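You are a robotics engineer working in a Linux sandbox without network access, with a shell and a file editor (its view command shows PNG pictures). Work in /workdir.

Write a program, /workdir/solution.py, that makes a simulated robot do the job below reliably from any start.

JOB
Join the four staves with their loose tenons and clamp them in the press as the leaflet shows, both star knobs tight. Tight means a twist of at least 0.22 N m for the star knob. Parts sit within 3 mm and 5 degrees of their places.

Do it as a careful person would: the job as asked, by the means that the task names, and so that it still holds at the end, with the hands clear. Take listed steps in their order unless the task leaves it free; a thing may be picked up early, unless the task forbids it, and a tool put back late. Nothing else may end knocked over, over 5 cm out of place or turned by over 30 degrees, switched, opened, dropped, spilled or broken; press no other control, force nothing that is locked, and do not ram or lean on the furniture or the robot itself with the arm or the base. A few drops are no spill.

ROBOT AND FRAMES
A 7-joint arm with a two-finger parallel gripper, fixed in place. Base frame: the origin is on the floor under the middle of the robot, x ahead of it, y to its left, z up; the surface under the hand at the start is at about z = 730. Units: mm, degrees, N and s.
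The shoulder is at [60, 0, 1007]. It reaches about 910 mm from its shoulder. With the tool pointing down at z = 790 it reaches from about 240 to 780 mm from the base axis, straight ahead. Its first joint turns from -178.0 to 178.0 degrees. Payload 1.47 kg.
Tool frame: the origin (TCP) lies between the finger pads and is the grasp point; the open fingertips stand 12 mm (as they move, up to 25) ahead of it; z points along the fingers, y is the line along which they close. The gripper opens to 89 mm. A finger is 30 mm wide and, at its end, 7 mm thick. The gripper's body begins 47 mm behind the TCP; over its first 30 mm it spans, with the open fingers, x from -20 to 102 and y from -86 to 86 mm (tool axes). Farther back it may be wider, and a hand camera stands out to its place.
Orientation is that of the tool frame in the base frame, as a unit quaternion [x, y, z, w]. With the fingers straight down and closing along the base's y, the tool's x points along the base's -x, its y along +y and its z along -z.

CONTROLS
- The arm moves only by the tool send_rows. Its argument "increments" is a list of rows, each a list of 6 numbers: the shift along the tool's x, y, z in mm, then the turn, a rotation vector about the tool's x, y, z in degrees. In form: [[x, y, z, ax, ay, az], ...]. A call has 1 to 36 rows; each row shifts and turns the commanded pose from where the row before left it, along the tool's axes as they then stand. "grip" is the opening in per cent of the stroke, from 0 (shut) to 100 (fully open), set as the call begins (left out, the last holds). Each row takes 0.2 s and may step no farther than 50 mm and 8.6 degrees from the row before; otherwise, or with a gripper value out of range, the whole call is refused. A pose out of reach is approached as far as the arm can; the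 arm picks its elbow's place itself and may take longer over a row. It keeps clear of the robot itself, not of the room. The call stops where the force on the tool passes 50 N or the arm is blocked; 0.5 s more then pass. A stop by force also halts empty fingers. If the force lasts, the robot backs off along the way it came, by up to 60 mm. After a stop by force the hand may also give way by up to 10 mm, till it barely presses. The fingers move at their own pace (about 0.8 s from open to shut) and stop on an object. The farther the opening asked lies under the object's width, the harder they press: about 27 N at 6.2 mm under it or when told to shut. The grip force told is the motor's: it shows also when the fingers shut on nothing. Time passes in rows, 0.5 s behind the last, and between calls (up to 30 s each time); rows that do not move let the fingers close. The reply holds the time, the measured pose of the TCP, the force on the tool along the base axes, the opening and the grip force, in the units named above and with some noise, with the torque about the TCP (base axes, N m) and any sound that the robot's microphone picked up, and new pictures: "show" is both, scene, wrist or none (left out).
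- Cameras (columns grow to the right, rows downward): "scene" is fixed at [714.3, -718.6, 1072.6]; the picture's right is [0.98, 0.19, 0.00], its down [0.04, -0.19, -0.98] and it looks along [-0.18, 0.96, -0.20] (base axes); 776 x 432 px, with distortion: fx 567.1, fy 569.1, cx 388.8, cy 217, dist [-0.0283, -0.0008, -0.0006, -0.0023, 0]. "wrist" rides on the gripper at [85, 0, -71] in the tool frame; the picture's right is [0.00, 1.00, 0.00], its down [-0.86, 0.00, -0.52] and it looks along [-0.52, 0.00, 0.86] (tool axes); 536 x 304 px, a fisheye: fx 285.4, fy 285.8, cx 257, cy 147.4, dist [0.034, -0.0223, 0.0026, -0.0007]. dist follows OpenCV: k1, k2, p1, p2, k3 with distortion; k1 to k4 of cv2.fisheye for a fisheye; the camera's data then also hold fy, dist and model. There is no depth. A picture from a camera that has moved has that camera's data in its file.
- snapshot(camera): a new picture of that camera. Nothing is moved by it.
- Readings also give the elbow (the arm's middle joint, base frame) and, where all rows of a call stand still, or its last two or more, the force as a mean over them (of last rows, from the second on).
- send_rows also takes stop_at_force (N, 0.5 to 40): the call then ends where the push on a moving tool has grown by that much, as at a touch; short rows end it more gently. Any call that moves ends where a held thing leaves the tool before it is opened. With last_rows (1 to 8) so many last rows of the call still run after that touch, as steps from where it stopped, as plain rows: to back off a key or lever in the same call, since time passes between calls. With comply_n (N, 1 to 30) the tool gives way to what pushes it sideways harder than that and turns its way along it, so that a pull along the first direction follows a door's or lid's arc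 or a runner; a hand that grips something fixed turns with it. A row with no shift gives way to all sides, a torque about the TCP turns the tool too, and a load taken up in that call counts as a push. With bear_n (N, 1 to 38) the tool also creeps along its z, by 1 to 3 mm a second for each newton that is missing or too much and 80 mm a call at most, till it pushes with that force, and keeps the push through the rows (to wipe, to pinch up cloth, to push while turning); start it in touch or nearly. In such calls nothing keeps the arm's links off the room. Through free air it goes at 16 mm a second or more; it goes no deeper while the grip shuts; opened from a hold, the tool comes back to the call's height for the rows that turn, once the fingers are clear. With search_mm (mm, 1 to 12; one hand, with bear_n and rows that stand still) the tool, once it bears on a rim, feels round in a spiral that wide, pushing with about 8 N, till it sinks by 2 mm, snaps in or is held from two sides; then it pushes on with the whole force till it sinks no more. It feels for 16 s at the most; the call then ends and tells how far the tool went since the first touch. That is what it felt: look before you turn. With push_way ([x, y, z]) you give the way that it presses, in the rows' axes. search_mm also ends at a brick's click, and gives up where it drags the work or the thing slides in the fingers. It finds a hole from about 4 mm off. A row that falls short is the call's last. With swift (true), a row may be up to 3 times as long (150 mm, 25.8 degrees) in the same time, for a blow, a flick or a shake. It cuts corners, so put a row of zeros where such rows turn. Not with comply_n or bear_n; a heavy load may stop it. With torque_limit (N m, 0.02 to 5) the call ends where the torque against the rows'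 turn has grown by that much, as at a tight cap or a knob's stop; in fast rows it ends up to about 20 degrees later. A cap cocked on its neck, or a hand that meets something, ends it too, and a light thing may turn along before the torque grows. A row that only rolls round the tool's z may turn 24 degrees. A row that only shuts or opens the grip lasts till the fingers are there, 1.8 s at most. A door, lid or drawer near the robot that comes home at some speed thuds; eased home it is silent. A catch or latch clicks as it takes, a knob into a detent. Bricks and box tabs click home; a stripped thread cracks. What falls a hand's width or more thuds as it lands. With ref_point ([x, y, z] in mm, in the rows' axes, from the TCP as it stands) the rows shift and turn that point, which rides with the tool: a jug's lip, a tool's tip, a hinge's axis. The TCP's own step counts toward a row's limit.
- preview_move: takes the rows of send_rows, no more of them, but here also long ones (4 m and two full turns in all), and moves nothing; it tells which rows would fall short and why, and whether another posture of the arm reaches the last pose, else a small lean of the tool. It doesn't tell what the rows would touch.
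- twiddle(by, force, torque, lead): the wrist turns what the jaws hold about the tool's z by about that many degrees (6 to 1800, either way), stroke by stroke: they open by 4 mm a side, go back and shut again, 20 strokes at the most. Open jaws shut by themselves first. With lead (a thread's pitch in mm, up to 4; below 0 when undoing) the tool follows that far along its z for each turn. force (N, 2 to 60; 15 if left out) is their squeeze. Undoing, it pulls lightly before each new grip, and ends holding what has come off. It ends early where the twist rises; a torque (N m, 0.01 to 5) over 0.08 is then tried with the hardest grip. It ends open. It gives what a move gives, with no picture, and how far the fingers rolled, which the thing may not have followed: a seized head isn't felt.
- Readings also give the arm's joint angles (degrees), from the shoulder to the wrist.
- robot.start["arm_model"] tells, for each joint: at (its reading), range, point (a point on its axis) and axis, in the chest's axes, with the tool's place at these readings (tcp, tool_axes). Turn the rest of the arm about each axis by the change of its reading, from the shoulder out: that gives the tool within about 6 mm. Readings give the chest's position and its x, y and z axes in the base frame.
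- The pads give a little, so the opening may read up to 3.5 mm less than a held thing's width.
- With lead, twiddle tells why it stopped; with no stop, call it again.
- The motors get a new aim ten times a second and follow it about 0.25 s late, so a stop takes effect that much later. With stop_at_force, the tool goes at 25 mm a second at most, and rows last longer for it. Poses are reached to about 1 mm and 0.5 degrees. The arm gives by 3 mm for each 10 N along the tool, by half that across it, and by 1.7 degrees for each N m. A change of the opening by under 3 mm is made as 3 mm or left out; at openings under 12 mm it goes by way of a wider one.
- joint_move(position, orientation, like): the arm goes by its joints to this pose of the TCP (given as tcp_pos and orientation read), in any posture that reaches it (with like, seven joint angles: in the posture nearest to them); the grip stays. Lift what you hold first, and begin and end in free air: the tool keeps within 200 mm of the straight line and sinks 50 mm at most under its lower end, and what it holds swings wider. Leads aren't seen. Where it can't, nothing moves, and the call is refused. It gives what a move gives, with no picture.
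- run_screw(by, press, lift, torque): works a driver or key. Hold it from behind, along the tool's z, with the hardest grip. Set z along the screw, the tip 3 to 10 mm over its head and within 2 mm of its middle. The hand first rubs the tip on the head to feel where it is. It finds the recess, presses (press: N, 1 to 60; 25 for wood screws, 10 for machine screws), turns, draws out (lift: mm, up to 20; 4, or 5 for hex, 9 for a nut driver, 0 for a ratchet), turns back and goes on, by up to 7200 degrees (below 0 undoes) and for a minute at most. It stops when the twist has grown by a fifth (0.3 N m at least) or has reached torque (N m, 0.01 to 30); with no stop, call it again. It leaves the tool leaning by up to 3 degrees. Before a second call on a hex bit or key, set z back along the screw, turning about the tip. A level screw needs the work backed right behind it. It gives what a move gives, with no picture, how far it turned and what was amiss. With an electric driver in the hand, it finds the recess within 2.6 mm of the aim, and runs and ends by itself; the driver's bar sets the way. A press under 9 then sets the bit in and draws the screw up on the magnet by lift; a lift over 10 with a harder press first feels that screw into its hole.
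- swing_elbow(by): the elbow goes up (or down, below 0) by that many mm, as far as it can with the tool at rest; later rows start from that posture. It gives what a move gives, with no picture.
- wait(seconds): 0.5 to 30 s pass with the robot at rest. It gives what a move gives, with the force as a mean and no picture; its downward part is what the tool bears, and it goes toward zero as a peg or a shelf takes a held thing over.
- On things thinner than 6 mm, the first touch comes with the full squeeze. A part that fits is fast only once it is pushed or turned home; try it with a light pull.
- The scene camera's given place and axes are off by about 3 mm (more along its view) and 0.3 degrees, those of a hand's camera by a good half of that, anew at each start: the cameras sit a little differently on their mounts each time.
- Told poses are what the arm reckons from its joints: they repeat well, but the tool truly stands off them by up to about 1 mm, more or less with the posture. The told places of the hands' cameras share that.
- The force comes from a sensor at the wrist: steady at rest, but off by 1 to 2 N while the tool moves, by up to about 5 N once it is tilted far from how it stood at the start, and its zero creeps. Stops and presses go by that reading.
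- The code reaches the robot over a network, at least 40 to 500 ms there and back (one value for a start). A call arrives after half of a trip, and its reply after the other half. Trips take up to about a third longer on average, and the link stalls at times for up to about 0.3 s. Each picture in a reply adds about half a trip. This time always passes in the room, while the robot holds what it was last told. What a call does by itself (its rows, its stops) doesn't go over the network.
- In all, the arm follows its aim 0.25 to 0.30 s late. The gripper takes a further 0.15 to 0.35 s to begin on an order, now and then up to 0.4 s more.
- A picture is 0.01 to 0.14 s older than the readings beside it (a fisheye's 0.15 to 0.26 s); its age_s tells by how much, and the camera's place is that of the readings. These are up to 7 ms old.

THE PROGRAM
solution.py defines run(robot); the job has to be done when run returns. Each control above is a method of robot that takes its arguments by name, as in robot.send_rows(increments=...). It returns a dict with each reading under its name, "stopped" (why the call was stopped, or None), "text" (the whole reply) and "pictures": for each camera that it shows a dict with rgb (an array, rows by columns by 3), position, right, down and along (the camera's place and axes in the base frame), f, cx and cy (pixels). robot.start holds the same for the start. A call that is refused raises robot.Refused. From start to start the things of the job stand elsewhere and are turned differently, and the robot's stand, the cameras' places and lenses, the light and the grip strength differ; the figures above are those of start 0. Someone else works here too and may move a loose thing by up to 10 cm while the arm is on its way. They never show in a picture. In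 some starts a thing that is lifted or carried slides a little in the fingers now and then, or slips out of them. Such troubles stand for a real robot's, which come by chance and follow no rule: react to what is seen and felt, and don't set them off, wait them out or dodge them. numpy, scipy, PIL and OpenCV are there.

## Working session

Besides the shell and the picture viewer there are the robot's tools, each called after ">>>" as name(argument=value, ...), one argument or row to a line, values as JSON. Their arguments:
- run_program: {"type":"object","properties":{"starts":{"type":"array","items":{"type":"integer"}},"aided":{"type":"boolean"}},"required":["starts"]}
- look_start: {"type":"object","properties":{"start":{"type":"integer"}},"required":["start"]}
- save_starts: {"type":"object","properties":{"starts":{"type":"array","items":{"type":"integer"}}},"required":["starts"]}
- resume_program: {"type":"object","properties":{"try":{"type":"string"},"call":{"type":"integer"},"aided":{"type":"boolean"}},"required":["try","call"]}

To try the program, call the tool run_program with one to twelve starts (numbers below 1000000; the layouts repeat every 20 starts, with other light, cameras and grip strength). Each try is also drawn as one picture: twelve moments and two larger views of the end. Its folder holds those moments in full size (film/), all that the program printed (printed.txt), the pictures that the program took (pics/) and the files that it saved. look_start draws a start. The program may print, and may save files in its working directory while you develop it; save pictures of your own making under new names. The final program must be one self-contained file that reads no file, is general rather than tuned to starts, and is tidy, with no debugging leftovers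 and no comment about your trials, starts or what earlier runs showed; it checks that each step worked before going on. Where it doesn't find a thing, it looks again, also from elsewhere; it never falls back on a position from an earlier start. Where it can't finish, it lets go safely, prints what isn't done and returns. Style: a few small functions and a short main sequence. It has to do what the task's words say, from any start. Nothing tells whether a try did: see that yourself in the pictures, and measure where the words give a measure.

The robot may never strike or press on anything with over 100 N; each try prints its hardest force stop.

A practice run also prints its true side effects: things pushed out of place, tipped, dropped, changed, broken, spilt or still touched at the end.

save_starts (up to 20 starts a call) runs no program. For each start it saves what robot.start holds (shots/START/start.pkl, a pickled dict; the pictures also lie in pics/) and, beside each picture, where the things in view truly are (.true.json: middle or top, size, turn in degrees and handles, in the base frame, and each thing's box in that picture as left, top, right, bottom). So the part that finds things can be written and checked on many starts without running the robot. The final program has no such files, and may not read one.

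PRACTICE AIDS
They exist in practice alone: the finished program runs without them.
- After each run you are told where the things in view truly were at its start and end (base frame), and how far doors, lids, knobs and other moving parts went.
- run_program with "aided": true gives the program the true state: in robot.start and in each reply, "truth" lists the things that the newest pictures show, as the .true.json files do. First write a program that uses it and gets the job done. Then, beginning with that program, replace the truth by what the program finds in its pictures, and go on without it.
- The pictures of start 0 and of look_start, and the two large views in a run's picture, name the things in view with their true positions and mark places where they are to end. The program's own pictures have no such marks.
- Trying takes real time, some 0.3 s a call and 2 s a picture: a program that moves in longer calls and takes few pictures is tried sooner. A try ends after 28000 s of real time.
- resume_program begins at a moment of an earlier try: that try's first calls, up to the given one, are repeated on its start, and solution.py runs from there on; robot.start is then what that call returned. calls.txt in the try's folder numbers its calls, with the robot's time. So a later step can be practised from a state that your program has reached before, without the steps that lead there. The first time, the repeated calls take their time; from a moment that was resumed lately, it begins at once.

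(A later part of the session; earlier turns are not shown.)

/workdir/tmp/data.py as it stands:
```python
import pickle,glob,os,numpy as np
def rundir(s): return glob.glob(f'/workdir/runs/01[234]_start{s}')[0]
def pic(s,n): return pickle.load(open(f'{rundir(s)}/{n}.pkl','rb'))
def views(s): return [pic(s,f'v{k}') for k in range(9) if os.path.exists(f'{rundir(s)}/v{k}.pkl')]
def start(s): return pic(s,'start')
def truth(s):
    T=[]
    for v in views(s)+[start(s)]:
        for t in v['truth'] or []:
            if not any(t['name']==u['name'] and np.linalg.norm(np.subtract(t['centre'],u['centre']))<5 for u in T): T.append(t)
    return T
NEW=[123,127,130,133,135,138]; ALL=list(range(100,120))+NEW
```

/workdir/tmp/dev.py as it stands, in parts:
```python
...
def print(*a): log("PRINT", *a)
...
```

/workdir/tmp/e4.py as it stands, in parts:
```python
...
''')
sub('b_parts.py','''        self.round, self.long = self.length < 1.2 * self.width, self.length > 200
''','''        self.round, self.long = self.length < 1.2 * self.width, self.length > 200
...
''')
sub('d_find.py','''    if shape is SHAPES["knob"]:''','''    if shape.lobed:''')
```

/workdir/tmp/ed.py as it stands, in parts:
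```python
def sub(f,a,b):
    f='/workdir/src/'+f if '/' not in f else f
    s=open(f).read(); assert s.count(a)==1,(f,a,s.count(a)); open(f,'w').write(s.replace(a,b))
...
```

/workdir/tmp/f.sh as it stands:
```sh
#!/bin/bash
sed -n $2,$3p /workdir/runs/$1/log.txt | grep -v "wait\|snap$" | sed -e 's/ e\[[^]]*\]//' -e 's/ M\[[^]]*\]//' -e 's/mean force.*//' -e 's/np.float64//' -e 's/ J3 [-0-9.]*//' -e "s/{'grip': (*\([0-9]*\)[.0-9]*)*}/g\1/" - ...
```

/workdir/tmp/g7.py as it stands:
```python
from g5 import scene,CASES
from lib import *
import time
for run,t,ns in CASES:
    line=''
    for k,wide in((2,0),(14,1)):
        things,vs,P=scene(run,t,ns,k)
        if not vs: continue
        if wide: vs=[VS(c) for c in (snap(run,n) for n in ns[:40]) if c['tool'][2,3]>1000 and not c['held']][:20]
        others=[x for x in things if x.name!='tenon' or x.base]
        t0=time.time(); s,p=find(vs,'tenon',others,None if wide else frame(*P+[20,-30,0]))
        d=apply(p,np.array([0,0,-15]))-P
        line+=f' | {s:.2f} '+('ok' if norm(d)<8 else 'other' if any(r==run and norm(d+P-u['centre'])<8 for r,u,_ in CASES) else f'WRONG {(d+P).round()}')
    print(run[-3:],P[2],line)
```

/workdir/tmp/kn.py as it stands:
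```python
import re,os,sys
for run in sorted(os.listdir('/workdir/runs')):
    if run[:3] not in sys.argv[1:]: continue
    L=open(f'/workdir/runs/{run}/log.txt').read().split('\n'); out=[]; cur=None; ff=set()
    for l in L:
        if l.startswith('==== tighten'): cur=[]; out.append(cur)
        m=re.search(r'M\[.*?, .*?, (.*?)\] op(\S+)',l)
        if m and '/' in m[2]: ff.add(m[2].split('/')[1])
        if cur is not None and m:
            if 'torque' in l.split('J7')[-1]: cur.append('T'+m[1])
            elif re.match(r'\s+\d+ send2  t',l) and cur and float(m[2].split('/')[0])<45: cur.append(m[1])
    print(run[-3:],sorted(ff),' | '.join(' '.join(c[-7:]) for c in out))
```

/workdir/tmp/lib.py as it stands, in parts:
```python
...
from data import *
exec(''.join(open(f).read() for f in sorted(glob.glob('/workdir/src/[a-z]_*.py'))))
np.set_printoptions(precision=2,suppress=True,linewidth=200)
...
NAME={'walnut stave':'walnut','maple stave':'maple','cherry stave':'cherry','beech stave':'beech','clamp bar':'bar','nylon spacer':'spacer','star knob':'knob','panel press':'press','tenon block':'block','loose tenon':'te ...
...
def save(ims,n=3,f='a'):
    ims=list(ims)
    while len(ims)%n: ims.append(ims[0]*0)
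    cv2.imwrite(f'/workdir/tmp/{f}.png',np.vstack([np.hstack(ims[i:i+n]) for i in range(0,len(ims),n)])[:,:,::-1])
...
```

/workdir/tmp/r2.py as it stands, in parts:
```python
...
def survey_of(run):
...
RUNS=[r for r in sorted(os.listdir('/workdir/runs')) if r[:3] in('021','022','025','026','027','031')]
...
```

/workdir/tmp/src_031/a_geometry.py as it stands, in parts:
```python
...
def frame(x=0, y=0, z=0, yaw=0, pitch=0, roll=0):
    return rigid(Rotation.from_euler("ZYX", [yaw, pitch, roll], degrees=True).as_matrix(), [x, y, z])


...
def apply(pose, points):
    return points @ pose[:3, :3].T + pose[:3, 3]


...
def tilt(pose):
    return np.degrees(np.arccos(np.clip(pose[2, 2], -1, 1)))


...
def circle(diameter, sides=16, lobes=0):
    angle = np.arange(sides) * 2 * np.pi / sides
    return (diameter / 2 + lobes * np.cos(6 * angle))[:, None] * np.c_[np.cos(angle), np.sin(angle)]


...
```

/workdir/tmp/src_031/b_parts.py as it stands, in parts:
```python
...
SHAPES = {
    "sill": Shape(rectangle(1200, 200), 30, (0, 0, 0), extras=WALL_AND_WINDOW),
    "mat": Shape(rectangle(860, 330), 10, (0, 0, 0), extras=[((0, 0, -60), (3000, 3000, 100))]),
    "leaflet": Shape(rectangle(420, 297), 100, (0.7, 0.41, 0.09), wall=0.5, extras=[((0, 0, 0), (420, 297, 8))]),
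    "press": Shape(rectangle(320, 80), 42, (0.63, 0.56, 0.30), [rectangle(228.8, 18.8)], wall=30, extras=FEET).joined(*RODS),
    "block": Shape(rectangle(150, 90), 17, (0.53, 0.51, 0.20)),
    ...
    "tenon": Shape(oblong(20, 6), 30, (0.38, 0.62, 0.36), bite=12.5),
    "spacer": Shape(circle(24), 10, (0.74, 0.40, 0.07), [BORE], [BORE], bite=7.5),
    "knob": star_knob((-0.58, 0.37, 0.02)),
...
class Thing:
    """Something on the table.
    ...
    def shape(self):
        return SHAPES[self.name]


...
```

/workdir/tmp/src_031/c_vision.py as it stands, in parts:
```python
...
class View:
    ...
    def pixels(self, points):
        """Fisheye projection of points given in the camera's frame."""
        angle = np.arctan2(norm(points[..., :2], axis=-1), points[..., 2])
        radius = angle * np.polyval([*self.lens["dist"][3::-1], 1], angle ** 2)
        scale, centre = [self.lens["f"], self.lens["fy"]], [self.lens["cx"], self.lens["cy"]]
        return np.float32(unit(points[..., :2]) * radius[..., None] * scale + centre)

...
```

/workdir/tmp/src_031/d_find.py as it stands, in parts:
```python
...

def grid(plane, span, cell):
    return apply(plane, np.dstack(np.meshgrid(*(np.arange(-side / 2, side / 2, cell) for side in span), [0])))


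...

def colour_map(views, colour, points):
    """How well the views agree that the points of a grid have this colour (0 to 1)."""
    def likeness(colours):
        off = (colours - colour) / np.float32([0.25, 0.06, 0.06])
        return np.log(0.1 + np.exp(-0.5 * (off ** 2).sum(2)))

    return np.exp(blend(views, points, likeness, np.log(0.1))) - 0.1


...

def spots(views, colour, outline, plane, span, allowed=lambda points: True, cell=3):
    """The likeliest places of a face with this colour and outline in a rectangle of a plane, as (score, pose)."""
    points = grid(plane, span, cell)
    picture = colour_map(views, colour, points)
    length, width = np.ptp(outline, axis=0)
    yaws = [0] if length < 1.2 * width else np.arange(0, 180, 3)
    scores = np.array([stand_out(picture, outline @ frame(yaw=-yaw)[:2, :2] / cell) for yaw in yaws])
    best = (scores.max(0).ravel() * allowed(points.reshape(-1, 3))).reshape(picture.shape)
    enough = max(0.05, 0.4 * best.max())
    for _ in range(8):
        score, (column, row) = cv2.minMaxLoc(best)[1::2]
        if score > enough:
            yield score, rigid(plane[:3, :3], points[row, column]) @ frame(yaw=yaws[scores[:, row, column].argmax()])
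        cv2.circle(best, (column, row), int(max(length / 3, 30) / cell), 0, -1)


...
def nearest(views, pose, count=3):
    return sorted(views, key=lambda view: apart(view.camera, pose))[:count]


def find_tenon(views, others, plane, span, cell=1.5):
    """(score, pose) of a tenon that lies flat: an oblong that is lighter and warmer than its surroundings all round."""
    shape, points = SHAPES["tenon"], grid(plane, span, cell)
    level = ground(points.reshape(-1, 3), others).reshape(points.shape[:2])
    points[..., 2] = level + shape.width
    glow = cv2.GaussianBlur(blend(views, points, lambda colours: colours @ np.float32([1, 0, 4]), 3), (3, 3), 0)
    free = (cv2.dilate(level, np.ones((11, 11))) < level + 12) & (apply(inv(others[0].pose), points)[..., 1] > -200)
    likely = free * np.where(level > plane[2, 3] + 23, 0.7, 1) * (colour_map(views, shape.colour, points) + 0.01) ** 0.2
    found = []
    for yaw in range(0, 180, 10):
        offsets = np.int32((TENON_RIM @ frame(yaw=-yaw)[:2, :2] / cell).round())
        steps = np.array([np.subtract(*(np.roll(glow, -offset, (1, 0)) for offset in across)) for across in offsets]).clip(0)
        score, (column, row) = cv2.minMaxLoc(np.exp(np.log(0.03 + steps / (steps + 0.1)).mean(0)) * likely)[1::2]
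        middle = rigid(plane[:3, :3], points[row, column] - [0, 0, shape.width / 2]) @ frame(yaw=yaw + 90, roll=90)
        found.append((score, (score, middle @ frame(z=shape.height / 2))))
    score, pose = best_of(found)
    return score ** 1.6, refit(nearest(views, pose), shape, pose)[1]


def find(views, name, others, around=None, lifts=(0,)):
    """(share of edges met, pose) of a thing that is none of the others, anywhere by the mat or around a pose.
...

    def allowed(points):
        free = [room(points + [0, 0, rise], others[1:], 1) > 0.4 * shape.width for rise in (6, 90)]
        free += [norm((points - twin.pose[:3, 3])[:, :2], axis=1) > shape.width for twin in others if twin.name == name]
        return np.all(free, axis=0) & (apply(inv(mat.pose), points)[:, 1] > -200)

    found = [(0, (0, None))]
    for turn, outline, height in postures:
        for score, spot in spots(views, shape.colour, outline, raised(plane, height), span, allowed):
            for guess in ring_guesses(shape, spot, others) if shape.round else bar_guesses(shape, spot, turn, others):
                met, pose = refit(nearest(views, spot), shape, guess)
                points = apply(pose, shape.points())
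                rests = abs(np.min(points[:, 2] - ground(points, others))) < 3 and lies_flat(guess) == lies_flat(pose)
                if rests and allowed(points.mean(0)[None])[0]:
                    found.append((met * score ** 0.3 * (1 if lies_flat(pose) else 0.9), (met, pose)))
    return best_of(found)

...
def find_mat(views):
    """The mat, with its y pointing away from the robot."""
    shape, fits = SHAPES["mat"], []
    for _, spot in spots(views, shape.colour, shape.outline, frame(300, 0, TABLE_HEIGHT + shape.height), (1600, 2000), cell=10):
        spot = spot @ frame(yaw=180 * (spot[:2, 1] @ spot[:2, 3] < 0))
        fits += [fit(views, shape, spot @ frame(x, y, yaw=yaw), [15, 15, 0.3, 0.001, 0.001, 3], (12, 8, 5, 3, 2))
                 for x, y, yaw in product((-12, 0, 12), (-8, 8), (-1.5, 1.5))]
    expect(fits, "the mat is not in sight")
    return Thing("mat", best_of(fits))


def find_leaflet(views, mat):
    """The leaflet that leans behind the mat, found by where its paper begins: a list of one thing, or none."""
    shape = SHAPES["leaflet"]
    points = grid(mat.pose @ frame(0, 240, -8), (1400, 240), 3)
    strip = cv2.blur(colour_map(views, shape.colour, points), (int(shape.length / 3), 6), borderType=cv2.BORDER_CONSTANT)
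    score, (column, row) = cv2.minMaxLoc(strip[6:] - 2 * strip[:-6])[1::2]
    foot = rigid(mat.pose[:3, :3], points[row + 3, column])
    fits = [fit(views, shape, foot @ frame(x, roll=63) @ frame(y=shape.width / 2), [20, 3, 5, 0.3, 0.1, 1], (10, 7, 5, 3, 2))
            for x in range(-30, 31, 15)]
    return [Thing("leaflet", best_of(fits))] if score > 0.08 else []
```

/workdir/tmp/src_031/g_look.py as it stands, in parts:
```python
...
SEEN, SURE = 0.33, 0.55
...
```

```bash
cd /workdir/tmp; cat > r4.py <<'E'
from r2 import *
import sys
out=[]
for run in RUNS[int(sys.argv[1])::2]:
    s=survey_of(run)
    if not s: continue
    things,vs,T=s; others=[t for t in things if t.name not in('spacer','knob','tenon')]; line=''; bad=0
    for nm in('spacer','spacer','knob','knob'):
        met,p=find(vs,nm,others)
        if p is None: line+=' none'; bad=1; continue
        mid=apply(p,np.array([0,0,-SHAPES[nm].height/2])); d=min(norm(mid-t['centre']) for t in T if NAME.get(t['name'])==nm)
        line+=f' {nm[0]}{met:.2f}/{d:.0f}'; bad|=d>8; out.append(met)
        others.append(Thing(nm,p))
    if bad: print(run[-3:],line,flush=True)
print(len(out),'below SURE',sum(m<SURE for m in out))
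E
cat > e3.py <<'E'
from ed import *
sub('d_find.py','''def colour_map(views, colour, points):
    """How well the views agree that the points of a grid have this colour (0 to 1)."""
    def likeness(colours):
        off = (colours - colour) / np.float32([0.25, 0.06, 0.06])
''','''def colour_map(views, shape, points):
    """How well the views agree that the points of a grid have a shape's colour (0 to 1).

    The woods differ mostly in brightness; the round parts are known by their hue, in light or shade.
    """
    def likeness(colours):
        off = (colours - shape.colour) / np.float32([0.4 if shape.round else 0.25, 0.06, 0.06])
''')
sub('d_find.py','def spots(views, colour, outline,','def spots(views, shape, outline,')
sub('d_find.py','of a face with this colour and outline in','of a shape\'s face with this outline in')
sub('d_find.py','picture = colour_map(views, colour, points)','picture = colour_map(views, shape, points)')
sub('d_find.py','colour_map(views, shape.colour, points) + 0.01','colour_map(views, shape, points) + 0.01')
sub('d_find.py','spots(views, shape.colour, outline, raised','spots(views, shape, outline, raised')
sub('d_find.py','spots(views, shape.colour, shape.outline, frame(300','spots(views, shape, shape.outline, frame(300')
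sub('d_find.py','cv2.blur(colour_map(views, shape.colour, points)','cv2.blur(colour_map(views, shape, points)')
sub('d_find.py','''level + 12) & (apply(inv(others[0].pose), points)[..., 1] > -200)''','''level + 12) & on_bench(points, others)''')
sub('d_find.py','''np.all(free, axis=0) & (apply(inv(mat.pose), points)[:, 1] > -200)''','''np.all(free, axis=0) & on_bench(points, others)''')
sub('d_find.py','''def grid(plane''','''def on_bench(points, things):
    """Which points lie over the bench, and not behind the leaflet."""
    inward = apply(inv(things[0].pose), points)[..., 1]
    sheets = [apply(inv(thing.pose), points) for thing in things if thing.name == "leaflet"]
    hidden = np.any([(np.abs(local[..., 0]) < 280) & (local[..., 2] < 0) for local in sheets], axis=0)
    return (-200 < inward) & (inward < 385) & ~hidden


def grid(plane''')
sub('b_parts.py','(0.74, 0.40, 0.07)','(0.72, 0.38, 0.06)')
E
(timeout 550 python r4.py 0 > r4a.txt 2>&1 & timeout 550 python r4.py 1 > r4b.txt 2>&1; wait); cat r4a.txt r4b.txt
```

```text
411  s0.75/1 s0.72/1 k0.73/2 k0.53/9
447  s0.68/1 s0.41/717 k0.67/1 k0.55/4
460  s0.76/1 s0.69/1 k0.72/0 k0.57/8
478  s0.85/2 s0.59/889 k0.77/2 k0.76/1
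132 below SURE 4
419  s0.76/3 s0.53/899 k0.73/1 k0.80/1
421  s0.73/1 s0.34/642 k0.62/1 k0.71/1
455  s0.73/1 s0.66/3 k0.68/1 k0.46/12
483  s0.62/1 s0.46/801 k0.64/1 k0.53/1
128 below SURE 5
```

```bash
cd /workdir/tmp; grep -c on_bench ../src/d_find.py; grep -q on_bench ../src/d_find.py || python e3.py; (timeout 560 python r4.py 0 > r4a.txt 2>&1 & timeout 560 python r4.py 1 > r4b.txt 2>&1; wait); cat r4a.txt r4b.txt
```

```text
0
411  s0.75/1 s0.72/1 k0.73/2 k0.53/9
460  s0.76/1 s0.69/1 k0.72/0 k0.57/8
478  s0.85/2 s0.61/889 k0.77/2 k0.76/1
132 below SURE 4
455  s0.73/1 s0.66/3 k0.68/1 k0.46/12
128 below SURE 3
```

```bash
cd /workdir/tmp; grep "^find: spacer\|locate spacer" ../runs/031_start478/log.txt | cut -c1-110 | head -14; cat > r5.py <<'E'
from r2 import *
things,vs,T=survey_of('031_start478'); others=[t for t in things if t.name not in('spacer','knob','tenon')]
met,p=find(vs,'spacer',others); others.append(Thing('spacer',p)); met,p=find(vs,'spacer',others); print(met,p[:3,3],tilt(p),apply(inv(things[0].pose),p[:3,3]))
ims=[]
for P in (p[:3,3],np.array([507,-42,741.])):
  for v in nearest(vs,frame(*P),2):
    q=v.pixels(apply(inv(v.camera),P)); im=v.lens['rgb'].copy(); cv2.circle(im,tuple(int(x) for x in q),14,(255,0,0)); ims.append(im)
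save(ims,2)
E
python r5.py
```

```text
find: spacer met 0.85 [816.3  86.2 750. ] y6.2 t0.0 T[814.0, 87.0, 745.0] y-14.0 t0 d(local)[-2.2  1.1 -0. ] (
find: spacer met 0.59 [114.8 755.  742. ] y-159.4 t90.0 T[507.0, -42.0, 741.0] y-44.0 t90 d(local)[   1.  -869
> locate spacer @call 521
find: spacer met 0.44 [253.4 840.  742. ] y139.8 t90.0 T[507.0, -42.0, 741.0] y-44.0 t90 d(local)[   1.   538.
find: spacer met 0.40 [381.3 944.5 742. ] y-23.2 t90.0 T[814.0, 87.0, 745.0] y-14.0 t0 d(local)[  -3.  -593.3 
find: spacer met 0.66 [505.2 -47.  742. ] y-128.2 t90.0 T[507.0, -42.0, 741.0] y-44.0 t90 d(local)[ 1.  -1.8  
> locate spacer @call 576
find: spacer met 0.84 [220.9 443.3 750. ] y68.7 t0.0 T[221.0, 443.0, 745.0] y-28.0 t0 d(local)[-0.2 -0.1 -0. ]
> locate spacer @call 593
find: spacer met 0.84 [435.3 168.2 750. ] y23.8 t0.0 T[434.0, 168.0, 745.0] y83.0 t0 d(local)[-1.2  0.4 -0. ] 
> locate spacer @call 624
find: spacer met 0.74 [815.4  87.2 750. ] y6.0 t0.0 T[814.0, 87.0, 745.0] y-14.0 t0 d(local)[-1.4 -0.  -0. ] (
0.6088603086648738 [114.84 755.29 742.03] 90.00000006770728 [-562.53  109.78    2.  ]
```

View /workdir/tmp/a.png

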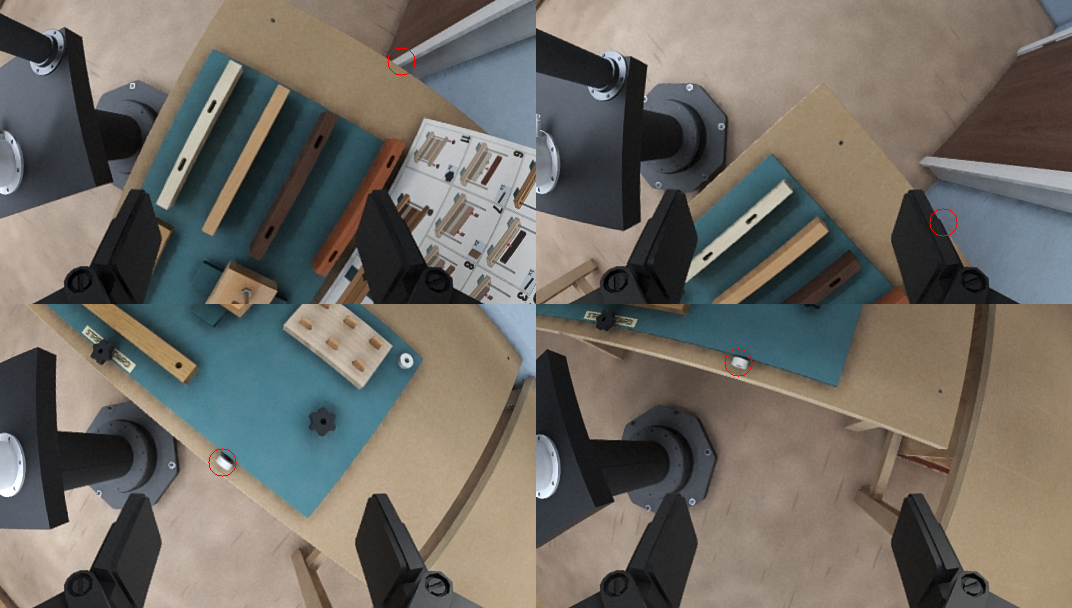

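```bash
cd /workdir/tmp; cat > e4.py <<'E'
from ed import *
sub('d_find.py','''    inward = apply(inv(things[0].pose), points)[..., 1]
''','''    along, inward, _ = np.moveaxis(apply(inv(things[0].pose), points), -1, 0)
''')
sub('d_find.py','''return (-200 < inward) & (inward < 385) & ~hidden''','''return (np.abs(along) < 545) & (-200 < inward) & (inward < 385) & ~hidden''')
E
python e4.py; python r5.py; python g7.py 2>&1 | grep -c WRONG; python g7.py 2>&1 | tail -3; cd ..; python tmp/build.py dev; rm -rf tmp/src_032; cp -r src tmp/src_032
```

```text
0.6354612436826169 [511.69 -38.96 742.02] 90.00000024830767 [ 279.62 -171.46    1.99]
4
439 743.0  | 0.91 ok | 0.92 ok
439 743.0  | 0.92 ok | 0.93 ok
439 743.0  | 0.83 ok | 0.83 ok
1429 lines
```

```bash
cd /workdir/tmp; python g7.py 2>&1 | grep WRONG > /tmp/new.txt & (mkdir -p /tmp/old && cp *.py /tmp/old/ && cd /tmp/old && sed -i 's#/workdir/src/#/workdir/tmp/src_031/#; s#/workdir/tmp'"'"')#/tmp/old'"'"')#' lib.py && python g7.py 2>&1 | grep WRONG > /tmp/old.txt); wait; cat /tmp/new.txt; echo; cat /tmp/old.txt
```

```text
400 785.0  | 0.35 ok | 0.34 WRONG [160. 526. 781.]
411 785.0  | 0.36 WRONG [ 530. -190.  785.] | 0.49 WRONG [ 271. -202.  733.]
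421 760.0  | 0.45 WRONG [ 524. -198.  760.] | 0.38 ok
428 743.0  | 0.10 WRONG [725.  63. 761.] | 0.78 other
```

>>> run_program(
  starts=[484,485,486,487,488,489,490,491,492,493,494,495],
  aided=true,
)

```text
start 484: the program ran to its end; ended at 1505 s after 740 calls; force stops 0; side effects: none; picture: runs/032_start484/film.png
truly, at the start (base frame, mm): walnut stave middle [279.0, 555.0, 761.0], turned -45.0 degrees; loose tenon middle [687.0, 185.0, 760.0], turned -45.0 degrees; loose tenon middle [722.0, 149.0, 760.0], turned -45.0 degrees; maple stave middle [130.0, 447.0, 757.0], turned 121.0 degrees; loose tenon middle [757.0, 114.0, 760.0], turned -45.0 degrees; loose tenon middle [721.0, 218.0, 760.0], turned -45.0 degrees; cherry stave middle [332.0, 608.0, 758.0], turned -45.0 degrees; loose tenon middle [756.0, 183.0, 760.0], turned -45.0 degrees; loose tenon middle [791.0, 148.0, 760.0], turned -45.0 degrees; beech stave middle [197.0, 531.0, 759.0], turned -31.0 degrees; clamp bar middle [396.0, 240.0, 751.0], turned -45.0 degrees; nylon spacer middle [542.0, 49.0, 745.0], turned 35.0 degrees; nylon spacer middle [721.0, -18.0, 745.0], turned -66.0 degrees; star knob middle [734.0, 49.0, 752.0], turned 7.0 degrees; star knob middle [402.0, 136.0, 742.0], turned -157.0 degrees
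truly, at the end (base frame, mm): walnut stave middle [505.0, 349.0, 791.0], turned -45.0 degrees; maple stave middle [504.0, 349.0, 829.0], turned -45.0 degrees; cherry stave middle [504.0, 350.0, 864.0], turned -45.0 degrees; beech stave middle [504.0, 349.0, 901.0], turned -45.0 degrees; clamp bar middle [505.0, 349.0, 931.0], turned -45.0 degrees; nylon spacer middle [407.0, 447.0, 947.0], turned -16.0 degrees; nylon spacer middle [603.0, 251.0, 947.0], turned -110.0 degrees; star knob middle [602.0, 252.0, 963.0], turned -110.0 degrees; star knob middle [408.0, 448.0, 963.0], turned -18.0 degrees; panel press middle [505.0, 350.0, 854.0], turned -45.0 degrees; tenon block middle [739.0, 166.0, 749.0], turned -45.0 degrees; striped board parts board middle [470.0, 315.0, 735.0], turned -45.0 degrees

start 485: the program ran to its end; ended at 1425 s after 782 calls; force stops 0; side effects: none; picture: runs/032_start485/film.png
truly, at the start (base frame, mm): walnut stave middle [552.0, 370.0, 761.0], turned 88.0 degrees; loose tenon middle [466.0, -205.0, 760.0], turned -90.0 degrees; loose tenon middle [466.0, -255.0, 760.0], turned -90.0 degrees; maple stave middle [249.0, 371.0, 757.0], turned -83.0 degrees; loose tenon middle [466.0, -305.0, 760.0], turned -90.0 degrees; loose tenon middle [514.0, -205.0, 760.0], turned -90.0 degrees; cherry stave middle [423.0, 408.0, 758.0], turned -78.0 degrees; loose tenon middle [514.0, -255.0, 760.0], turned -90.0 degrees; loose tenon middle [514.0, -305.0, 760.0], turned -90.0 degrees; beech stave middle [365.0, 345.0, 759.0], turned -90.0 degrees; clamp bar middle [293.0, -8.0, 751.0], turned 102.0 degrees; nylon spacer middle [417.0, -279.0, 745.0], turned -161.0 degrees; nylon spacer middle [676.0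, -286.0, 735.0], turned -124.0 degrees; star knob middle [322.0, -361.0, 752.0], turned -67.0 degrees; star knob middle [268.0, -219.0, 752.0], turned 117.0 degrees; panel press middle [455.0, 40.0, 854.0], turned -90.0 degrees
truly, at the end (base frame, mm): walnut stave middle [454.0, 41.0, 791.0], turned -90.0 degrees; maple stave middle [453.0, 41.0, 829.0], turned -90.0 degrees; cherry stave middle [453.0, 42.0, 864.0], turned -90.0 degrees; beech stave middle [453.0, 41.0, 901.0], turned -90.0 degrees; clamp bar middle [454.0, 41.0, 931.0], turned 90.0 degrees; nylon spacer middle [453.0, 178.0, 947.0], turned 134.0 degrees; nylon spacer middle [454.0, -97.0, 947.0], turned 168.0 degrees; star knob middle [454.0, -97.0, 963.0], turned 41.0 degrees; star knob middle [453.0, 179.0, 963.0], turned -132.0 degrees; panel press middle [454.0, 41.0, 854.0], turned -90.0 degrees; tenon block middle [490.0, -255.0, 749.0], turned -90.0 degrees; striped board parts board middle [405.0, 40.0, 735.0], turned -90.0 degrees

start 486: the program ran to its end; ended at 1533 s after 725 calls; force stops 0; side effects: none; picture: runs/032_start486/film.png
truly, at the start (base frame, mm): walnut stave middle [490.0, 245.0, 761.0], turned -90.0 degrees; loose tenon middle [516.0, -305.0, 760.0], turned -90.0 degrees; loose tenon middle [516.0, -355.0, 760.0], turned -90.0 degrees; maple stave middle [308.0, 259.0, 757.0], turned 103.0 degrees; loose tenon middle [516.0, -405.0, 760.0], turned -90.0 degrees; loose tenon middle [564.0, -305.0, 760.0], turned -90.0 degrees; cherry stave middle [555.0, 301.0, 758.0], turned 84.0 degrees; loose tenon middle [564.0, -355.0, 760.0], turned -90.0 degrees; loose tenon middle [564.0, -405.0, 760.0], turned -90.0 degrees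; beech stave middle [415.0, 245.0, 759.0], turned -90.0 degrees; clamp bar middle [350.0, -60.0, 751.0], turned -90.0 degrees; nylon spacer middle [275.0, -159.0, 735.0], turned -102.0 degrees; nylon spacer middle [708.0, -344.0, 735.0], turned 31.0 degrees; star knob middle [395.0, -263.0, 752.0], turned -179.0 degrees; star knob middle [428.0, -348.0, 752.0], turned -55.0 degrees; tenon block middle [540.0, -355.0, 749.0], turned -90.0 degrees
truly, at the end (base frame, mm): walnut stave middle [505.0, -60.0, 791.0], turned -90.0 degrees; maple stave middle [504.0, -59.0, 829.0], turned 90.0 degrees; cherry stave middle [504.0, -60.0, 864.0], turned -90.0 degrees; beech stave middle [503.0, -60.0, 901.0], turned -90.0 degrees; clamp bar middle [504.0, -60.0, 931.0], turned -90.0 degrees; nylon spacer middle [505.0, 78.0, 947.0], turned -162.0 degrees; nylon spacer middle [504.0, -198.0, 947.0], turned -30.0 degrees; star knob middle [505.0, 78.0, 963.0], turned -67.0 degrees; star knob middle [504.0, -198.0, 963.0], turned -153.0 degrees; panel press middle [505.0, -60.0, 854.0], turned -90.0 degrees; tenon block middle [540.0, -355.0, 749.0], turned -90.0 degrees; striped board parts board middle [455.0, -60.0, 735.0], turned -90.0 degrees

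start 487: the program ran to its end; ended at 1455 s after 809 calls; force stops 0; side effects: none; picture: runs/032_start487/film.png
truly, at the start (base frame, mm): walnut stave middle [256.0, 236.0, 761.0], turned 91.0 degrees; loose tenon middle [466.0, -105.0, 760.0], turned -90.0 degrees; loose tenon middle [466.0, -155.0, 760.0], turned -90.0 degrees; maple stave middle [308.0, 456.0, 757.0], turned 97.0 degrees; loose tenon middle [466.0, -205.0, 760.0], turned -90.0 degrees; loose tenon middle [514.0, -105.0, 760.0], turned -90.0 degrees; cherry stave middle [533.0, 451.0, 758.0], turned -94.0 degrees; loose tenon middle [514.0, -155.0, 760.0], turned -90.0 degrees; loose tenon middle [514.0, -205.0, 760.0], turned -90.0 degrees; beech stave middle [401.0, 520.0, 759.0], turned 116.0 degrees; clamp bar middle [315.0, 86.0, 751.0], turned 95.0 degrees; nylon spacer middle [404.0, -130.0, 745.0], turned 116.0 degrees; nylon spacer middle [687.0, 15.0, 735.0], turned 111.0 degrees; star knob middle [333.0, -217.0, 752.0], turned 39.0 degrees; star knob middle [226.0, -85.0, 744.0], turned 89.0 degrees; panel press middle [455.0, 140.0, 854.0], turned -90.0 degrees
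truly, at the end (base frame, mm): walnut stave middle [455.0, 140.0, 791.0], turned 90.0 degrees; maple stave middle [455.0, 140.0, 829.0], turned 90.0 degrees; cherry stave middle [455.0, 140.0, 864.0], turned 90.0 degrees; beech stave middle [454.0, 140.0, 901.0], turned 90.0 degrees; clamp bar middle [455.0, 140.0, 931.0], turned 90.0 degrees; nylon spacer middle [456.0, 2.0, 947.0], turned 49.0 degrees; nylon spacer middle [455.0, 277.0, 947.0], turned 38.0 degrees; star knob middle [455.0, 2.0, 963.0], turned -100.0 degrees; star knob middle [455.0, 278.0, 963.0], turned 2.0 degrees; panel press middle [455.0, 140.0, 854.0], turned -90.0 degrees; tenon block middle [490.0, -155.0, 749.0], turned -90.0 degrees; striped board parts board middle [405.0, 140.0, 735.0], turned -90.0 degrees

start 488: the program ran to its end; ended at 1450 s after 719 calls; force stops 0; side effects: none; picture: runs/032_start488/film.png
truly, at the start (base frame, mm): walnut stave middle [244.0, 520.0, 761.0], turned -45.0 degrees; loose tenon middle [651.0, 149.0, 760.0], turned -45.0 degrees; loose tenon middle [687.0, 114.0, 760.0], turned -45.0 degrees; maple stave middle [138.0, 414.0, 757.0], turned -45.0 degrees; loose tenon middle [722.0, 78.0, 760.0], turned -45.0 degrees; loose tenon middle [685.0, 183.0, 760.0], turned -45.0 degrees; cherry stave middle [224.0, 614.0, 758.0], turned -51.0 degrees; loose tenon middle [721.0, 148.0, 760.0], turned -45.0 degrees; loose tenon middle [756.0, 112.0, 760.0], turned -45.0 degrees; beech stave middle [207.0, 456.0, 759.0], turned -33.0 degrees; clamp bar middle [361.0, 205.0, 751.0], turned -45.0 degrees; nylon spacer middle [627.0, 374.0, 735.0], turned 2.0 degrees; nylon spacer middle [665.0, -78.0, 745.0], turned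 153.0 degrees; star knob middle [571.0, 122.0, 752.0], turned -106.0 degrees; star knob middle [566.0, 25.0, 752.0], turned 72.0 degrees
truly, at the end (base frame, mm): walnut stave middle [470.0, 315.0, 791.0], turned -45.0 degrees; maple stave middle [469.0, 315.0, 829.0], turned -45.0 degrees; cherry stave middle [469.0, 315.0, 864.0], turned 135.0 degrees; beech stave middle [469.0, 315.0, 901.0], turned -45.0 degrees; clamp bar middle [469.0, 315.0, 931.0], turned -45.0 degrees; nylon spacer middle [373.0, 411.0, 947.0], turned -78.0 degrees; nylon spacer middle [567.0, 216.0, 947.0], turned 115.0 degrees; star knob middle [373.0, 412.0, 963.0], turned 38.0 degrees; star knob middle [568.0, 217.0, 963.0], turned -47.0 degrees; panel press middle [470.0, 315.0, 854.0], turned -45.0 degrees; tenon block middle [704.0, 131.0, 749.0], turned -45.0 degrees; striped board parts board middle [435.0, 279.0, 735.0], turned -45.0 degrees

start 489: the program ran to its end; ended at 1467 s after 775 calls; force stops 0; side effects: none; picture: runs/032_start489/film.png
truly, at the start (base frame, mm): walnut stave middle [438.0, 576.0, 761.0], turned -43.0 degrees; loose tenon middle [687.0, 185.0, 760.0], turned -45.0 degrees; loose tenon middle [722.0, 149.0, 760.0], turned -45.0 degrees; maple stave middle [173.0, 449.0, 757.0], turned -45.0 degrees; loose tenon middle [757.0, 114.0, 760.0], turned -45.0 degrees; loose tenon middle [721.0, 218.0, 760.0], turned -45.0 degrees; cherry stave middle [325.0, 561.0, 758.0], turned 164.0 degrees; loose tenon middle [756.0, 183.0, 760.0], turned -45.0 degrees; loose tenon middle [791.0, 148.0, 760.0], turned -45.0 degrees; beech stave middle [205.0, 361.0, 759.0], turned 138.0 degrees; clamp bar middle [396.0,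 240.0, 751.0], turned -45.0 degrees; nylon spacer middle [653.0, 73.0, 745.0], turned -42.0 degrees; nylon spacer middle [659.0, -31.0, 745.0], turned -104.0 degrees; star knob middle [311.0, 249.0, 752.0], turned 126.0 degrees; star knob middle [750.0, 33.0, 752.0], turned 39.0 degrees; panel press middle [506.0, 350.0, 854.0], turned -45.0 degrees
truly, at the end (base frame, mm): walnut stave middle [505.0, 350.0, 791.0], turned -45.0 degrees; maple stave middle [505.0, 349.0, 829.0], turned -45.0 degrees; cherry stave middle [504.0, 349.0, 864.0], turned 134.0 degrees; beech stave middle [504.0, 349.0, 901.0], turned 135.0 degrees; clamp bar middle [505.0, 349.0, 931.0], turned -45.0 degrees; nylon spacer middle [408.0, 447.0, 947.0], turned -92.0 degrees; nylon spacer middle [602.0, 252.0, 947.0], turned -147.0 degrees; star knob middle [408.0, 448.0, 963.0], turned -134.0 degrees; star knob middle [603.0, 252.0, 963.0], turned -108.0 degrees; panel press middle [505.0, 350.0, 854.0], turned -45.0 degrees; tenon block middle [739.0, 166.0, 749.0], turned -45.0 degrees; striped board parts board middle [470.0, 315.0, 735.0], turned -45.0 degrees

start 490: the program ran to its end; ended at 1559 s after 763 calls; force stops 0; side effects: none; picture: runs/032_start490/film.png
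truly, at the start (base frame, mm): walnut stave middle [455.0, 224.0, 761.0], turned -90.0 degrees; loose tenon middle [516.0, -405.0, 760.0], turned -90.0 degrees; loose tenon middle [516.0, -455.0, 760.0], turned -90.0 degrees; maple stave middle [608.0, 20.0, 757.0], turned -93.0 degrees; loose tenon middle [516.0, -505.0, 760.0], turned -90.0 degrees; loose tenon middle [564.0, -405.0, 760.0], turned -90.0 degrees; cherry stave middle [565.0, 145.0, 758.0], turned -90.0 degrees; loose tenon middle [564.0, -455.0, 760.0], turned -90.0 degrees; loose tenon middle [564.0, -505.0, 760.0], turned -90.0 degrees; beech stave middle [415.0, 145.0, 759.0], turned -90.0 degrees; clamp bar middle [350.0, -160.0, 751.0], turned -90.0 degrees; nylon spacer middle [283.0, -257.0, 741.0], turned -136.0 degrees; nylon spacer middle [393.0, -522.0, 745.0], turned -162.0 degrees; star knob middle [338.0, -476.0, 752.0], turned 35.0 degrees; star knob middle [684.0, -491.0, 741.0], turned 57.0 degrees
truly, at the end (base frame, mm): walnut stave middle [505.0, -159.0, 791.0], turned -90.0 degrees; maple stave middle [505.0, -159.0, 829.0], turned 90.0 degrees; cherry stave middle [505.0, -159.0, 864.0], turned -90.0 degrees; beech stave middle [504.0, -159.0, 901.0], turned -90.0 degrees; clamp bar middle [505.0, -161.0, 931.0], turned -90.0 degrees; nylon spacer middle [504.0, -21.0, 947.0], turned -165.0 degrees; nylon spacer middle [504.0, -297.0, 947.0], turned 155.0 degrees; star knob middle [505.0, -297.0, 963.0], turned -91.0 degrees; star knob middle [505.0, -21.0, 963.0], turned 54.0 degrees; panel press middle [505.0, -159.0, 854.0], turned -90.0 degrees; tenon block middle [540.0, -455.0, 749.0], turned -90.0 degrees; striped board parts board middle [455.0, -160.0, 735.0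], turned -90.0 degrees
truly, parts that move: light switch rocker turns from -7 (shut) to 7 (open) degrees: 7 at the start, 7 to 7 on the way, 7 at the end

start 491: the program ran to its end; ended at 758 s after 472 calls; force stops 0; side effects: none; picture: runs/032_start491/film.png
truly, at the start (base frame, mm): walnut stave middle [467.0, 227.0, 761.0], turned -93.0 degrees; loose tenon middle [516.0, -305.0, 760.0], turned -90.0 degrees; loose tenon middle [516.0, -355.0, 760.0], turned -90.0 degrees; maple stave middle [315.0, 275.0, 757.0], turned -90.0 degrees; loose tenon middle [516.0, -405.0, 760.0], turned -90.0 degrees; loose tenon middle [564.0, -305.0, 760.0], turned -90.0 degrees; cherry stave middle [565.0, 245.0, 758.0], turned -90.0 degrees; loose tenon middle [564.0, -355.0, 760.0], turned -90.0 degrees; loose tenon middle [564.0, -405.0, 760.0], turned -90.0 degrees; beech stave middle [405.0, 333.0, 759.0], turned -81.0 degrees; clamp bar middle [312.0, -288.0, 751.0], turned 102.0 degrees; nylon spacer middle [443.0, -249.0, 745.0], turned 71.0 degrees; nylon spacer middle [463.0, -293.0, 745.0], turned -91.0 degrees; star knob middle [421.0, -458.0, 752.0], turned -60.0 degrees; star knob middle [731.0, -464.0, 741.0], turned 92.0 degrees; panel press middle [505.0, -60.0, 854.0], turned -90.0 degrees
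truly, at the end (base frame, mm): walnut stave middle [505.0, -59.0, 791.0], turned 90.0 degrees; maple stave middle [505.0, -59.0, 829.0], turned -90.0 degrees; cherry stave middle [505.0, -59.0, 864.0], turned -90.0 degrees; loose tenon middle [567.0, -24.0, 743.0], turned -24.0 degrees; loose tenon middle [504.0, 21.0, 882.0], turned -90.0 degrees; beech stave middle [405.0, 333.0, 759.0], turned -81.0 degrees; clamp bar middle [312.0, -288.0, 751.0], turned 102.0 degrees; nylon spacer middle [443.0, -249.0, 745.0], turned 71.0 degrees; nylon spacer middle [463.0, -293.0, 745.0], turned -91.0 degrees; star knob middle [421.0, -458.0, 752.0], turned -60.0 degrees; star knob middle [731.0, -464.0, 741.0], turned 92.0 degrees; panel press middle [505.0, -60.0, 854.0], turned -90.0 degrees; striped board parts board middle [455.0, -60.0, 735.0], turned -90.0 degrees; tenon block middle [540.0, -355.0, 749.0], turned -90.0 degrees; striped board leaflet middle [745.0, 206.0, 863.0], turned -89.0 degrees

start 492: the program ran to its end; ended at 1321 s after 710 calls; force stops 0; side effects: none; picture: runs/032_start492/film.png
truly, at the start (base frame, mm): walnut stave middle [490.0, 195.0, 761.0], turned -90.0 degrees; loose tenon middle [516.0, -355.0, 760.0], turned -90.0 degrees; loose tenon middle [516.0, -405.0, 760.0], turned -90.0 degrees; maple stave middle [328.0, 178.0, 757.0], turned -64.0 degrees; loose tenon middle [516.0, -455.0, 760.0], turned -90.0 degrees; loose tenon middle [564.0, -355.0, 760.0], turned -90.0 degrees; cherry stave middle [579.0, 267.0, 758.0], turned 88.0 degrees; loose tenon middle [564.0, -405.0, 760.0], turned -90.0 degrees; loose tenon middle [564.0, -455.0, 760.0], turned -90.0 degrees; beech stave middle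 [415.0, 195.0, 759.0], turned -90.0 degrees; clamp bar middle [350.0, -110.0, 751.0], turned -90.0 degrees; nylon spacer middle [572.0, -515.0, 745.0], turned 41.0 degrees; nylon spacer middle [690.0, -325.0, 735.0], turned 26.0 degrees; star knob middle [292.0, -247.0, 752.0], turned 45.0 degrees; star knob middle [452.0, -399.0, 752.0], turned -46.0 degrees; panel press middle [505.0, -110.0, 854.0], turned -90.0 degrees
truly, at the end (base frame, mm): walnut stave middle [505.0, -111.0, 791.0], turned -90.0 degrees; maple stave middle [504.0, -110.0, 829.0], turned -90.0 degrees; cherry stave middle [504.0, -110.0, 864.0], turned 90.0 degrees; beech stave middle [504.0, -111.0, 901.0], turned -90.0 degrees; clamp bar middle [504.0, -111.0, 931.0], turned -90.0 degrees; nylon spacer middle [505.0, -248.0, 947.0], turned -2.0 degrees; nylon spacer middle [505.0, 27.0, 947.0], turned -37.0 degrees; star knob middle [505.0, 28.0, 963.0], turned -168.0 degrees; star knob middle [505.0, -248.0, 963.0], turned -140.0 degrees; panel press middle [505.0, -110.0, 854.0], turned -90.0 degrees; tenon block middle [540.0, -405.0, 749.0], turned -90.0 degrees; striped board parts board middle [455.0, -110.0, 735.0], turned -90.0 degrees

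start 493: the program ran to its end; ended at 1371 s after 757 calls; force stops 0; side effects: none; picture: runs/032_start493/film.png
truly, at the start (base frame, mm): walnut stave middle [173.0, 590.0, 761.0], turned -45.0 degrees; loose tenon middle [581.0, 220.0, 760.0], turned -45.0 degrees; loose tenon middle [616.0, 185.0, 760.0], turned -45.0 degrees; maple stave middle [19.0, 477.0, 757.0], turned 141.0 degrees; loose tenon middle [651.0, 149.0, 760.0], turned -45.0 degrees; loose tenon middle [614.0, 254.0, 760.0], turned -45.0 degrees; cherry stave middle [226.0, 643.0, 758.0], turned -45.0 degrees; loose tenon middle [650.0, 218.0, 760.0], turned -45.0 degrees; loose tenon middle [685.0, 183.0, 760.0], turned -45.0 degrees; beech stave middle [120.0, 537.0, 759.0], turned -45.0 degrees; clamp bar middle [290.0, 276.0, 751.0], turned -45.0 degrees; nylon spacer middle [435.0, 148.0, 745.0], turned 180.0 degrees; nylon spacer middle [687.0, 86.0, 745.0], turned 24.0 degrees; star knob middle [244.0, 213.0, 744.0], turned -45.0 degrees; star knob middle [552.0, 24.0, 752.0], turned -131.0 degrees
truly, at the end (base frame, mm): walnut stave middle [399.0, 385.0, 791.0], turned -45.0 degrees; maple stave middle [398.0, 384.0, 829.0], turned 135.0 degrees; cherry stave middle [399.0, 384.0, 864.0], turned -45.0 degrees; beech stave middle [399.0, 384.0, 901.0], turned -45.0 degrees; clamp bar middle [399.0, 384.0, 931.0], turned -45.0 degrees; nylon spacer middle [302.0, 482.0, 947.0], turned 110.0 degrees; nylon spacer middle [496.0, 287.0, 947.0], turned -28.0 degrees; star knob middle [302.0, 482.0, 963.0], turned 94.0 degrees; star knob middle [497.0, 287.0, 963.0], turned 77.0 degrees; panel press middle [399.0, 385.0, 854.0], turned -45.0 degrees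; tenon block middle [633.0, 202.0, 749.0], turned -45.0 degrees; striped board parts board middle [364.0, 350.0, 735.0], turned -45.0 degrees

start 494: the program ran to its end; ended at 1263 s after 709 calls; force stops 0; side effects: none; picture: runs/032_start494/film.png
truly, at the start (base frame, mm): walnut stave middle [490.0, 295.0, 761.0], turned -90.0 degrees; loose tenon middle [516.0, -255.0, 760.0], turned -90.0 degrees; loose tenon middle [516.0, -305.0, 760.0], turned -90.0 degrees; maple stave middle [340.0, 295.0, 757.0], turned -90.0 degrees; loose tenon middle [516.0, -355.0, 760.0], turned -90.0 degrees; loose tenon middle [564.0, -255.0, 760.0], turned -90.0 degrees; cherry stave middle [547.0, 310.0, 758.0], turned 78.0 degrees; loose tenon middle [564.0, -305.0, 760.0], turned -90.0 degrees; loose tenon middle [564.0, -355.0, 760.0], turned -90.0 degrees; beech stave middle [413.0, 348.0, 759.0], turned -89.0 degrees; clamp bar middle [365.0, -35.0, 751.0], turned -91.0 degrees; nylon spacer middle [273.0, 30.0, 735.0], turned -132.0 degrees; nylon spacer middle [548.0, -422.0, 745.0], turned -2.0 degrees; star knob middle [436.0, -338.0, 752.0], turned -28.0 degrees; star knob middle [388.0, -232.0, 752.0], turned 97.0 degrees; panel press middle [505.0, -10.0, 854.0], turned -90.0 degrees
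truly, at the end (base frame, mm): walnut stave middle [504.0, -10.0, 791.0], turned -90.0 degrees; maple stave middle [504.0, -10.0, 829.0], turned -90.0 degrees; cherry stave middle [503.0, -10.0, 864.0], turned -90.0 degrees; beech stave middle [503.0, -10.0, 901.0], turned -90.0 degrees; clamp bar middle [503.0, -10.0, 931.0], turned -90.0 degrees; nylon spacer middle [504.0, 128.0, 947.0], turned 130.0 degrees; nylon spacer middle [504.0, -148.0, 947.0], turned -51.0 degrees; star knob middle [504.0, -148.0, 963.0], turned -148.0 degrees; star knob middle [504.0, 128.0, 963.0], turned -128.0 degrees; panel press middle [504.0, -10.0, 854.0], turned -90.0 degrees; tenon block middle [540.0, -305.0, 749.0], turned -90.0 degrees; striped board parts board middle [455.0, -10.0, 735.0], turned -90.0 degrees

start 495: the program ran to its end; ended at 1347 s after 736 calls; force stops 0; side effects: none; picture: runs/032_start495/film.png
truly, at the start (base frame, mm): walnut stave middle [244.0, 590.0, 761.0], turned -45.0 degrees; loose tenon middle [651.0, 220.0, 760.0], turned -45.0 degrees; loose tenon middle [687.0, 185.0, 760.0], turned -45.0 degrees; maple stave middle [76.0, 519.0, 757.0], turned -71.0 degrees; loose tenon middle [722.0, 149.0, 760.0], turned -45.0 degrees; cherry stave middle [259.0, 709.0, 758.0], turned 141.0 degrees; loose tenon middle [721.0, 218.0, 760.0], turned -45.0 degrees; loose tenon middle [756.0, 183.0, 760.0], turned -45.0 degrees; beech stave middle [208.0, 570.0, 759.0], turned -49.0 degrees; clamp bar middle [375.0, 267.0, 751.0], turned -52.0 degrees; nylon spacer middle [783.0, 111.0, 745.0], turned -92.0 degrees; nylon spacer middle [573.0, -41.0, 735.0], turned 152.0 degrees; star knob middle [845.0, 194.0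, 744.0], turned 130.0 degrees; star knob middle [546.0, 59.0, 752.0], turned 23.0 degrees; panel press middle [470.0, 385.0, 854.0], turned -45.0 degrees; striped board parts board middle [435.0, 350.0, 735.0], turned -45.0 degrees
truly, at the end (base frame, mm): walnut stave middle [469.0, 384.0, 791.0], turned -46.0 degrees; maple stave middle [468.0, 384.0, 829.0], turned 135.0 degrees; cherry stave middle [468.0, 384.0, 864.0], turned 135.0 degrees; beech stave middle [468.0, 383.0, 901.0], turned 135.0 degrees; clamp bar middle [470.0, 383.0, 931.0], turned 135.0 degrees; nylon spacer middle [373.0, 481.0, 947.0], turned -146.0 degrees; nylon spacer middle [566.0, 285.0, 947.0], turned 113.0 degrees; star knob middle [373.0, 482.0, 963.0], turned 161.0 degrees; star knob middle [566.0, 285.0, 963.0], turned -109.0 degrees; panel press middle [470.0, 384.0, 854.0], turned -46.0 degrees; tenon block middle [704.0, 202.0, 749.0], turned -45.0 degrees; striped board parts board middle [435.0, 350.0, 735.0], turned -45.0 degrees
```

```bash
cd /workdir; for d in runs/032_*; do echo "== $d" $(grep "^PRINT" $d/log.txt | grep -v "not done" | cut -c7- | uniq -c | head -14 | tr '\n' ';'); done; python tmp/kn.py 032 | cut -c1-150; cd /tmp/old; python g7.py 2>&1 | tail -4
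```

```text
== runs/032_start484
== runs/032_start485 1 the fingers did not close on the spacer properly; 1 the knob found no way in;
== runs/032_start486
== runs/032_start487 1 OpenCV(4.12.0) /io/opencv/modules/imgproc/src/imgwarp.cpp:1703: error: (-215:Assertion failed) !_map1.empty() in function 'remap';
== runs/032_start488
== runs/032_start489
== runs/032_start490 1 the fingers did not close on the spacer properly;
== runs/032_start491 1 the tenon slipped out of the fingers; 10 the hand cannot get at the tenon;
== runs/032_start492
== runs/032_start493 1 the fingers did not close on the knob properly;
== runs/032_start494
== runs/032_start495 1 the knob slipped out of the fingers;
484 ['27', '28'] 0.24 0.27 0.26 T0.16 0.19 0.23 0.7 | T-0.03 0.76 | T0.27 0.93 | T0.22 0.7
485 ['22', '26', '27', '28', '29'] T-0.15 0.09 0.19 0.2 0.27 0.35 0.68 | T-0.17 0.79 | T0.31 0.5 | T0.39 0.8
486 ['27', '28'] 0.15 0.35 0.35 0.32 T0.26 0.31 1.02 | T-0.18 0.65 | T0.42 0.68 | T0.2 0.44 0.61
487 ['27', '28', '29'] 0.3 0.27 0.31 0.26 0.34 T0.09 0.77 | T0.28 0.89 | T0.15 0.82 | T0.29 0.65
488 ['27', '28', '29'] 0.25 0.28 T0.18 0.2 0.14 0.24 0.81 | T0.25 0.84 | T-0.08 0.68 | T0.24 0.46
489 ['27', '28'] 0.34 0.31 0.28 0.3 0.32 0.27 0.68 | T-0.15 0.29 0.97 | T0.43 0.73 | T0.12 0.75
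490 ['22', '27', '28'] 0.28 0.32 0.31 0.34 0.27 T0.31 0.82 | T-0.06 0.71 | T0.24 0.82 | T0.22 0.74
491 ['27', '28'] 
492 ['27', '28'] 0.15 0.2 0.23 0.26 0.25 0.2 0.72 | T-0.12 0.37 1.11 | T-0.14 0.55 | T0.18 0.85
493 ['21', '27', '28'] 0.33 0.31 0.35 T-0.1 0.19 0.25 0.87 | T0.08 0.94 | T-0.08 0.73 | T0.21 0.67
494 ['26', '27'] 0.28 0.27 0.29 0.24 0.29 0.29 0.68 | T0.06 0.71 | T0.39 0.73 | T0.0 0.69
495 ['27', '28'] 0.3 0.31 0.35 T-0.07 0.22 0.21 0.67 | T0.23 0.93 | T-0.16 0.71 | T0.04 0.63
  File "/tmp/old/g4.py", line 2, in <module>
    CASES=[c for c in pickle.load(open('tenon_cases.pkl','rb')) if c[1]['centre'][2]>700]
                                  ~~~~^^^^^^^^^^^^^^^^^^^^^^^^
FileNotFoundError: [Errno 2] No such file or directory: 'tenon_cases.pkl'
```

```bash
cd /workdir; f=runs/032_start491/log.txt; n=$(grep -n "PRINT" $f | head -1 | cut -d: -f1); tmp/f.sh 032_start491 $((n-8)) $((n+75)) 150 | grep -v join
```

```text
refit: block met 0.79 [540.3 -354.9 757. ] y-89.9 t0 moved [0.3 0.3 0. 0.1] T[540 -355 749] y-90 t0 d(local)[0.1 -0.3 0.5]
 226 send4 [564.1 -354.5 817] F[-0.3 0.1 0.1] op28 J7 -124.7 
 227 send8 f8 [564.2 -354.5 787.6] F[-0.2 0.1 0.2] op28 J7 -124.6 
 228 send1 g0 [564.2 -354.5 787.5] F[-0.3 0.1 0.1] op6.1/27 J7 -124.6 
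 229 send4 [564.5 -354.6 807.6] F[-0.1 0 0] op6.1 J7 -124.6 
 230 send8 [564.9 -354.6 1068.3] F[-0.3 0.1 -0.1] op6.1 J7 -124.6 
PRINT the tenon slipped out of the fingers
 232 send1 g15 [552.2 -208.1 1114.8] F[-0.2 0.2 -0.1] op14.1 J7 -112.9 
> locate tenon @call 232
find: tenon met 0.32 [479. -220.1 785. ] y14.5 t90 T[505 -129 812] y-90 t0 d(local)[48. 27. -66.7]
find: tenon met 0.26 [547.1 -195.2 785. ] y29.5 t90 T[505 -129 812] y-90 t0 d(local)[-4. 27. -63.3]
find: tenon met 0.38 [572.8 -10.9 743. ] y156.3 t90 T[567 -24 743] y-24 t90 d(local)[-0. 0. 0.6]
find: tenon met 0.48 [573.2 -11.5 743. ] y156 t90 T[567 -24 743] y-24 t90 d(local)[0.6 0. 1.1]
```

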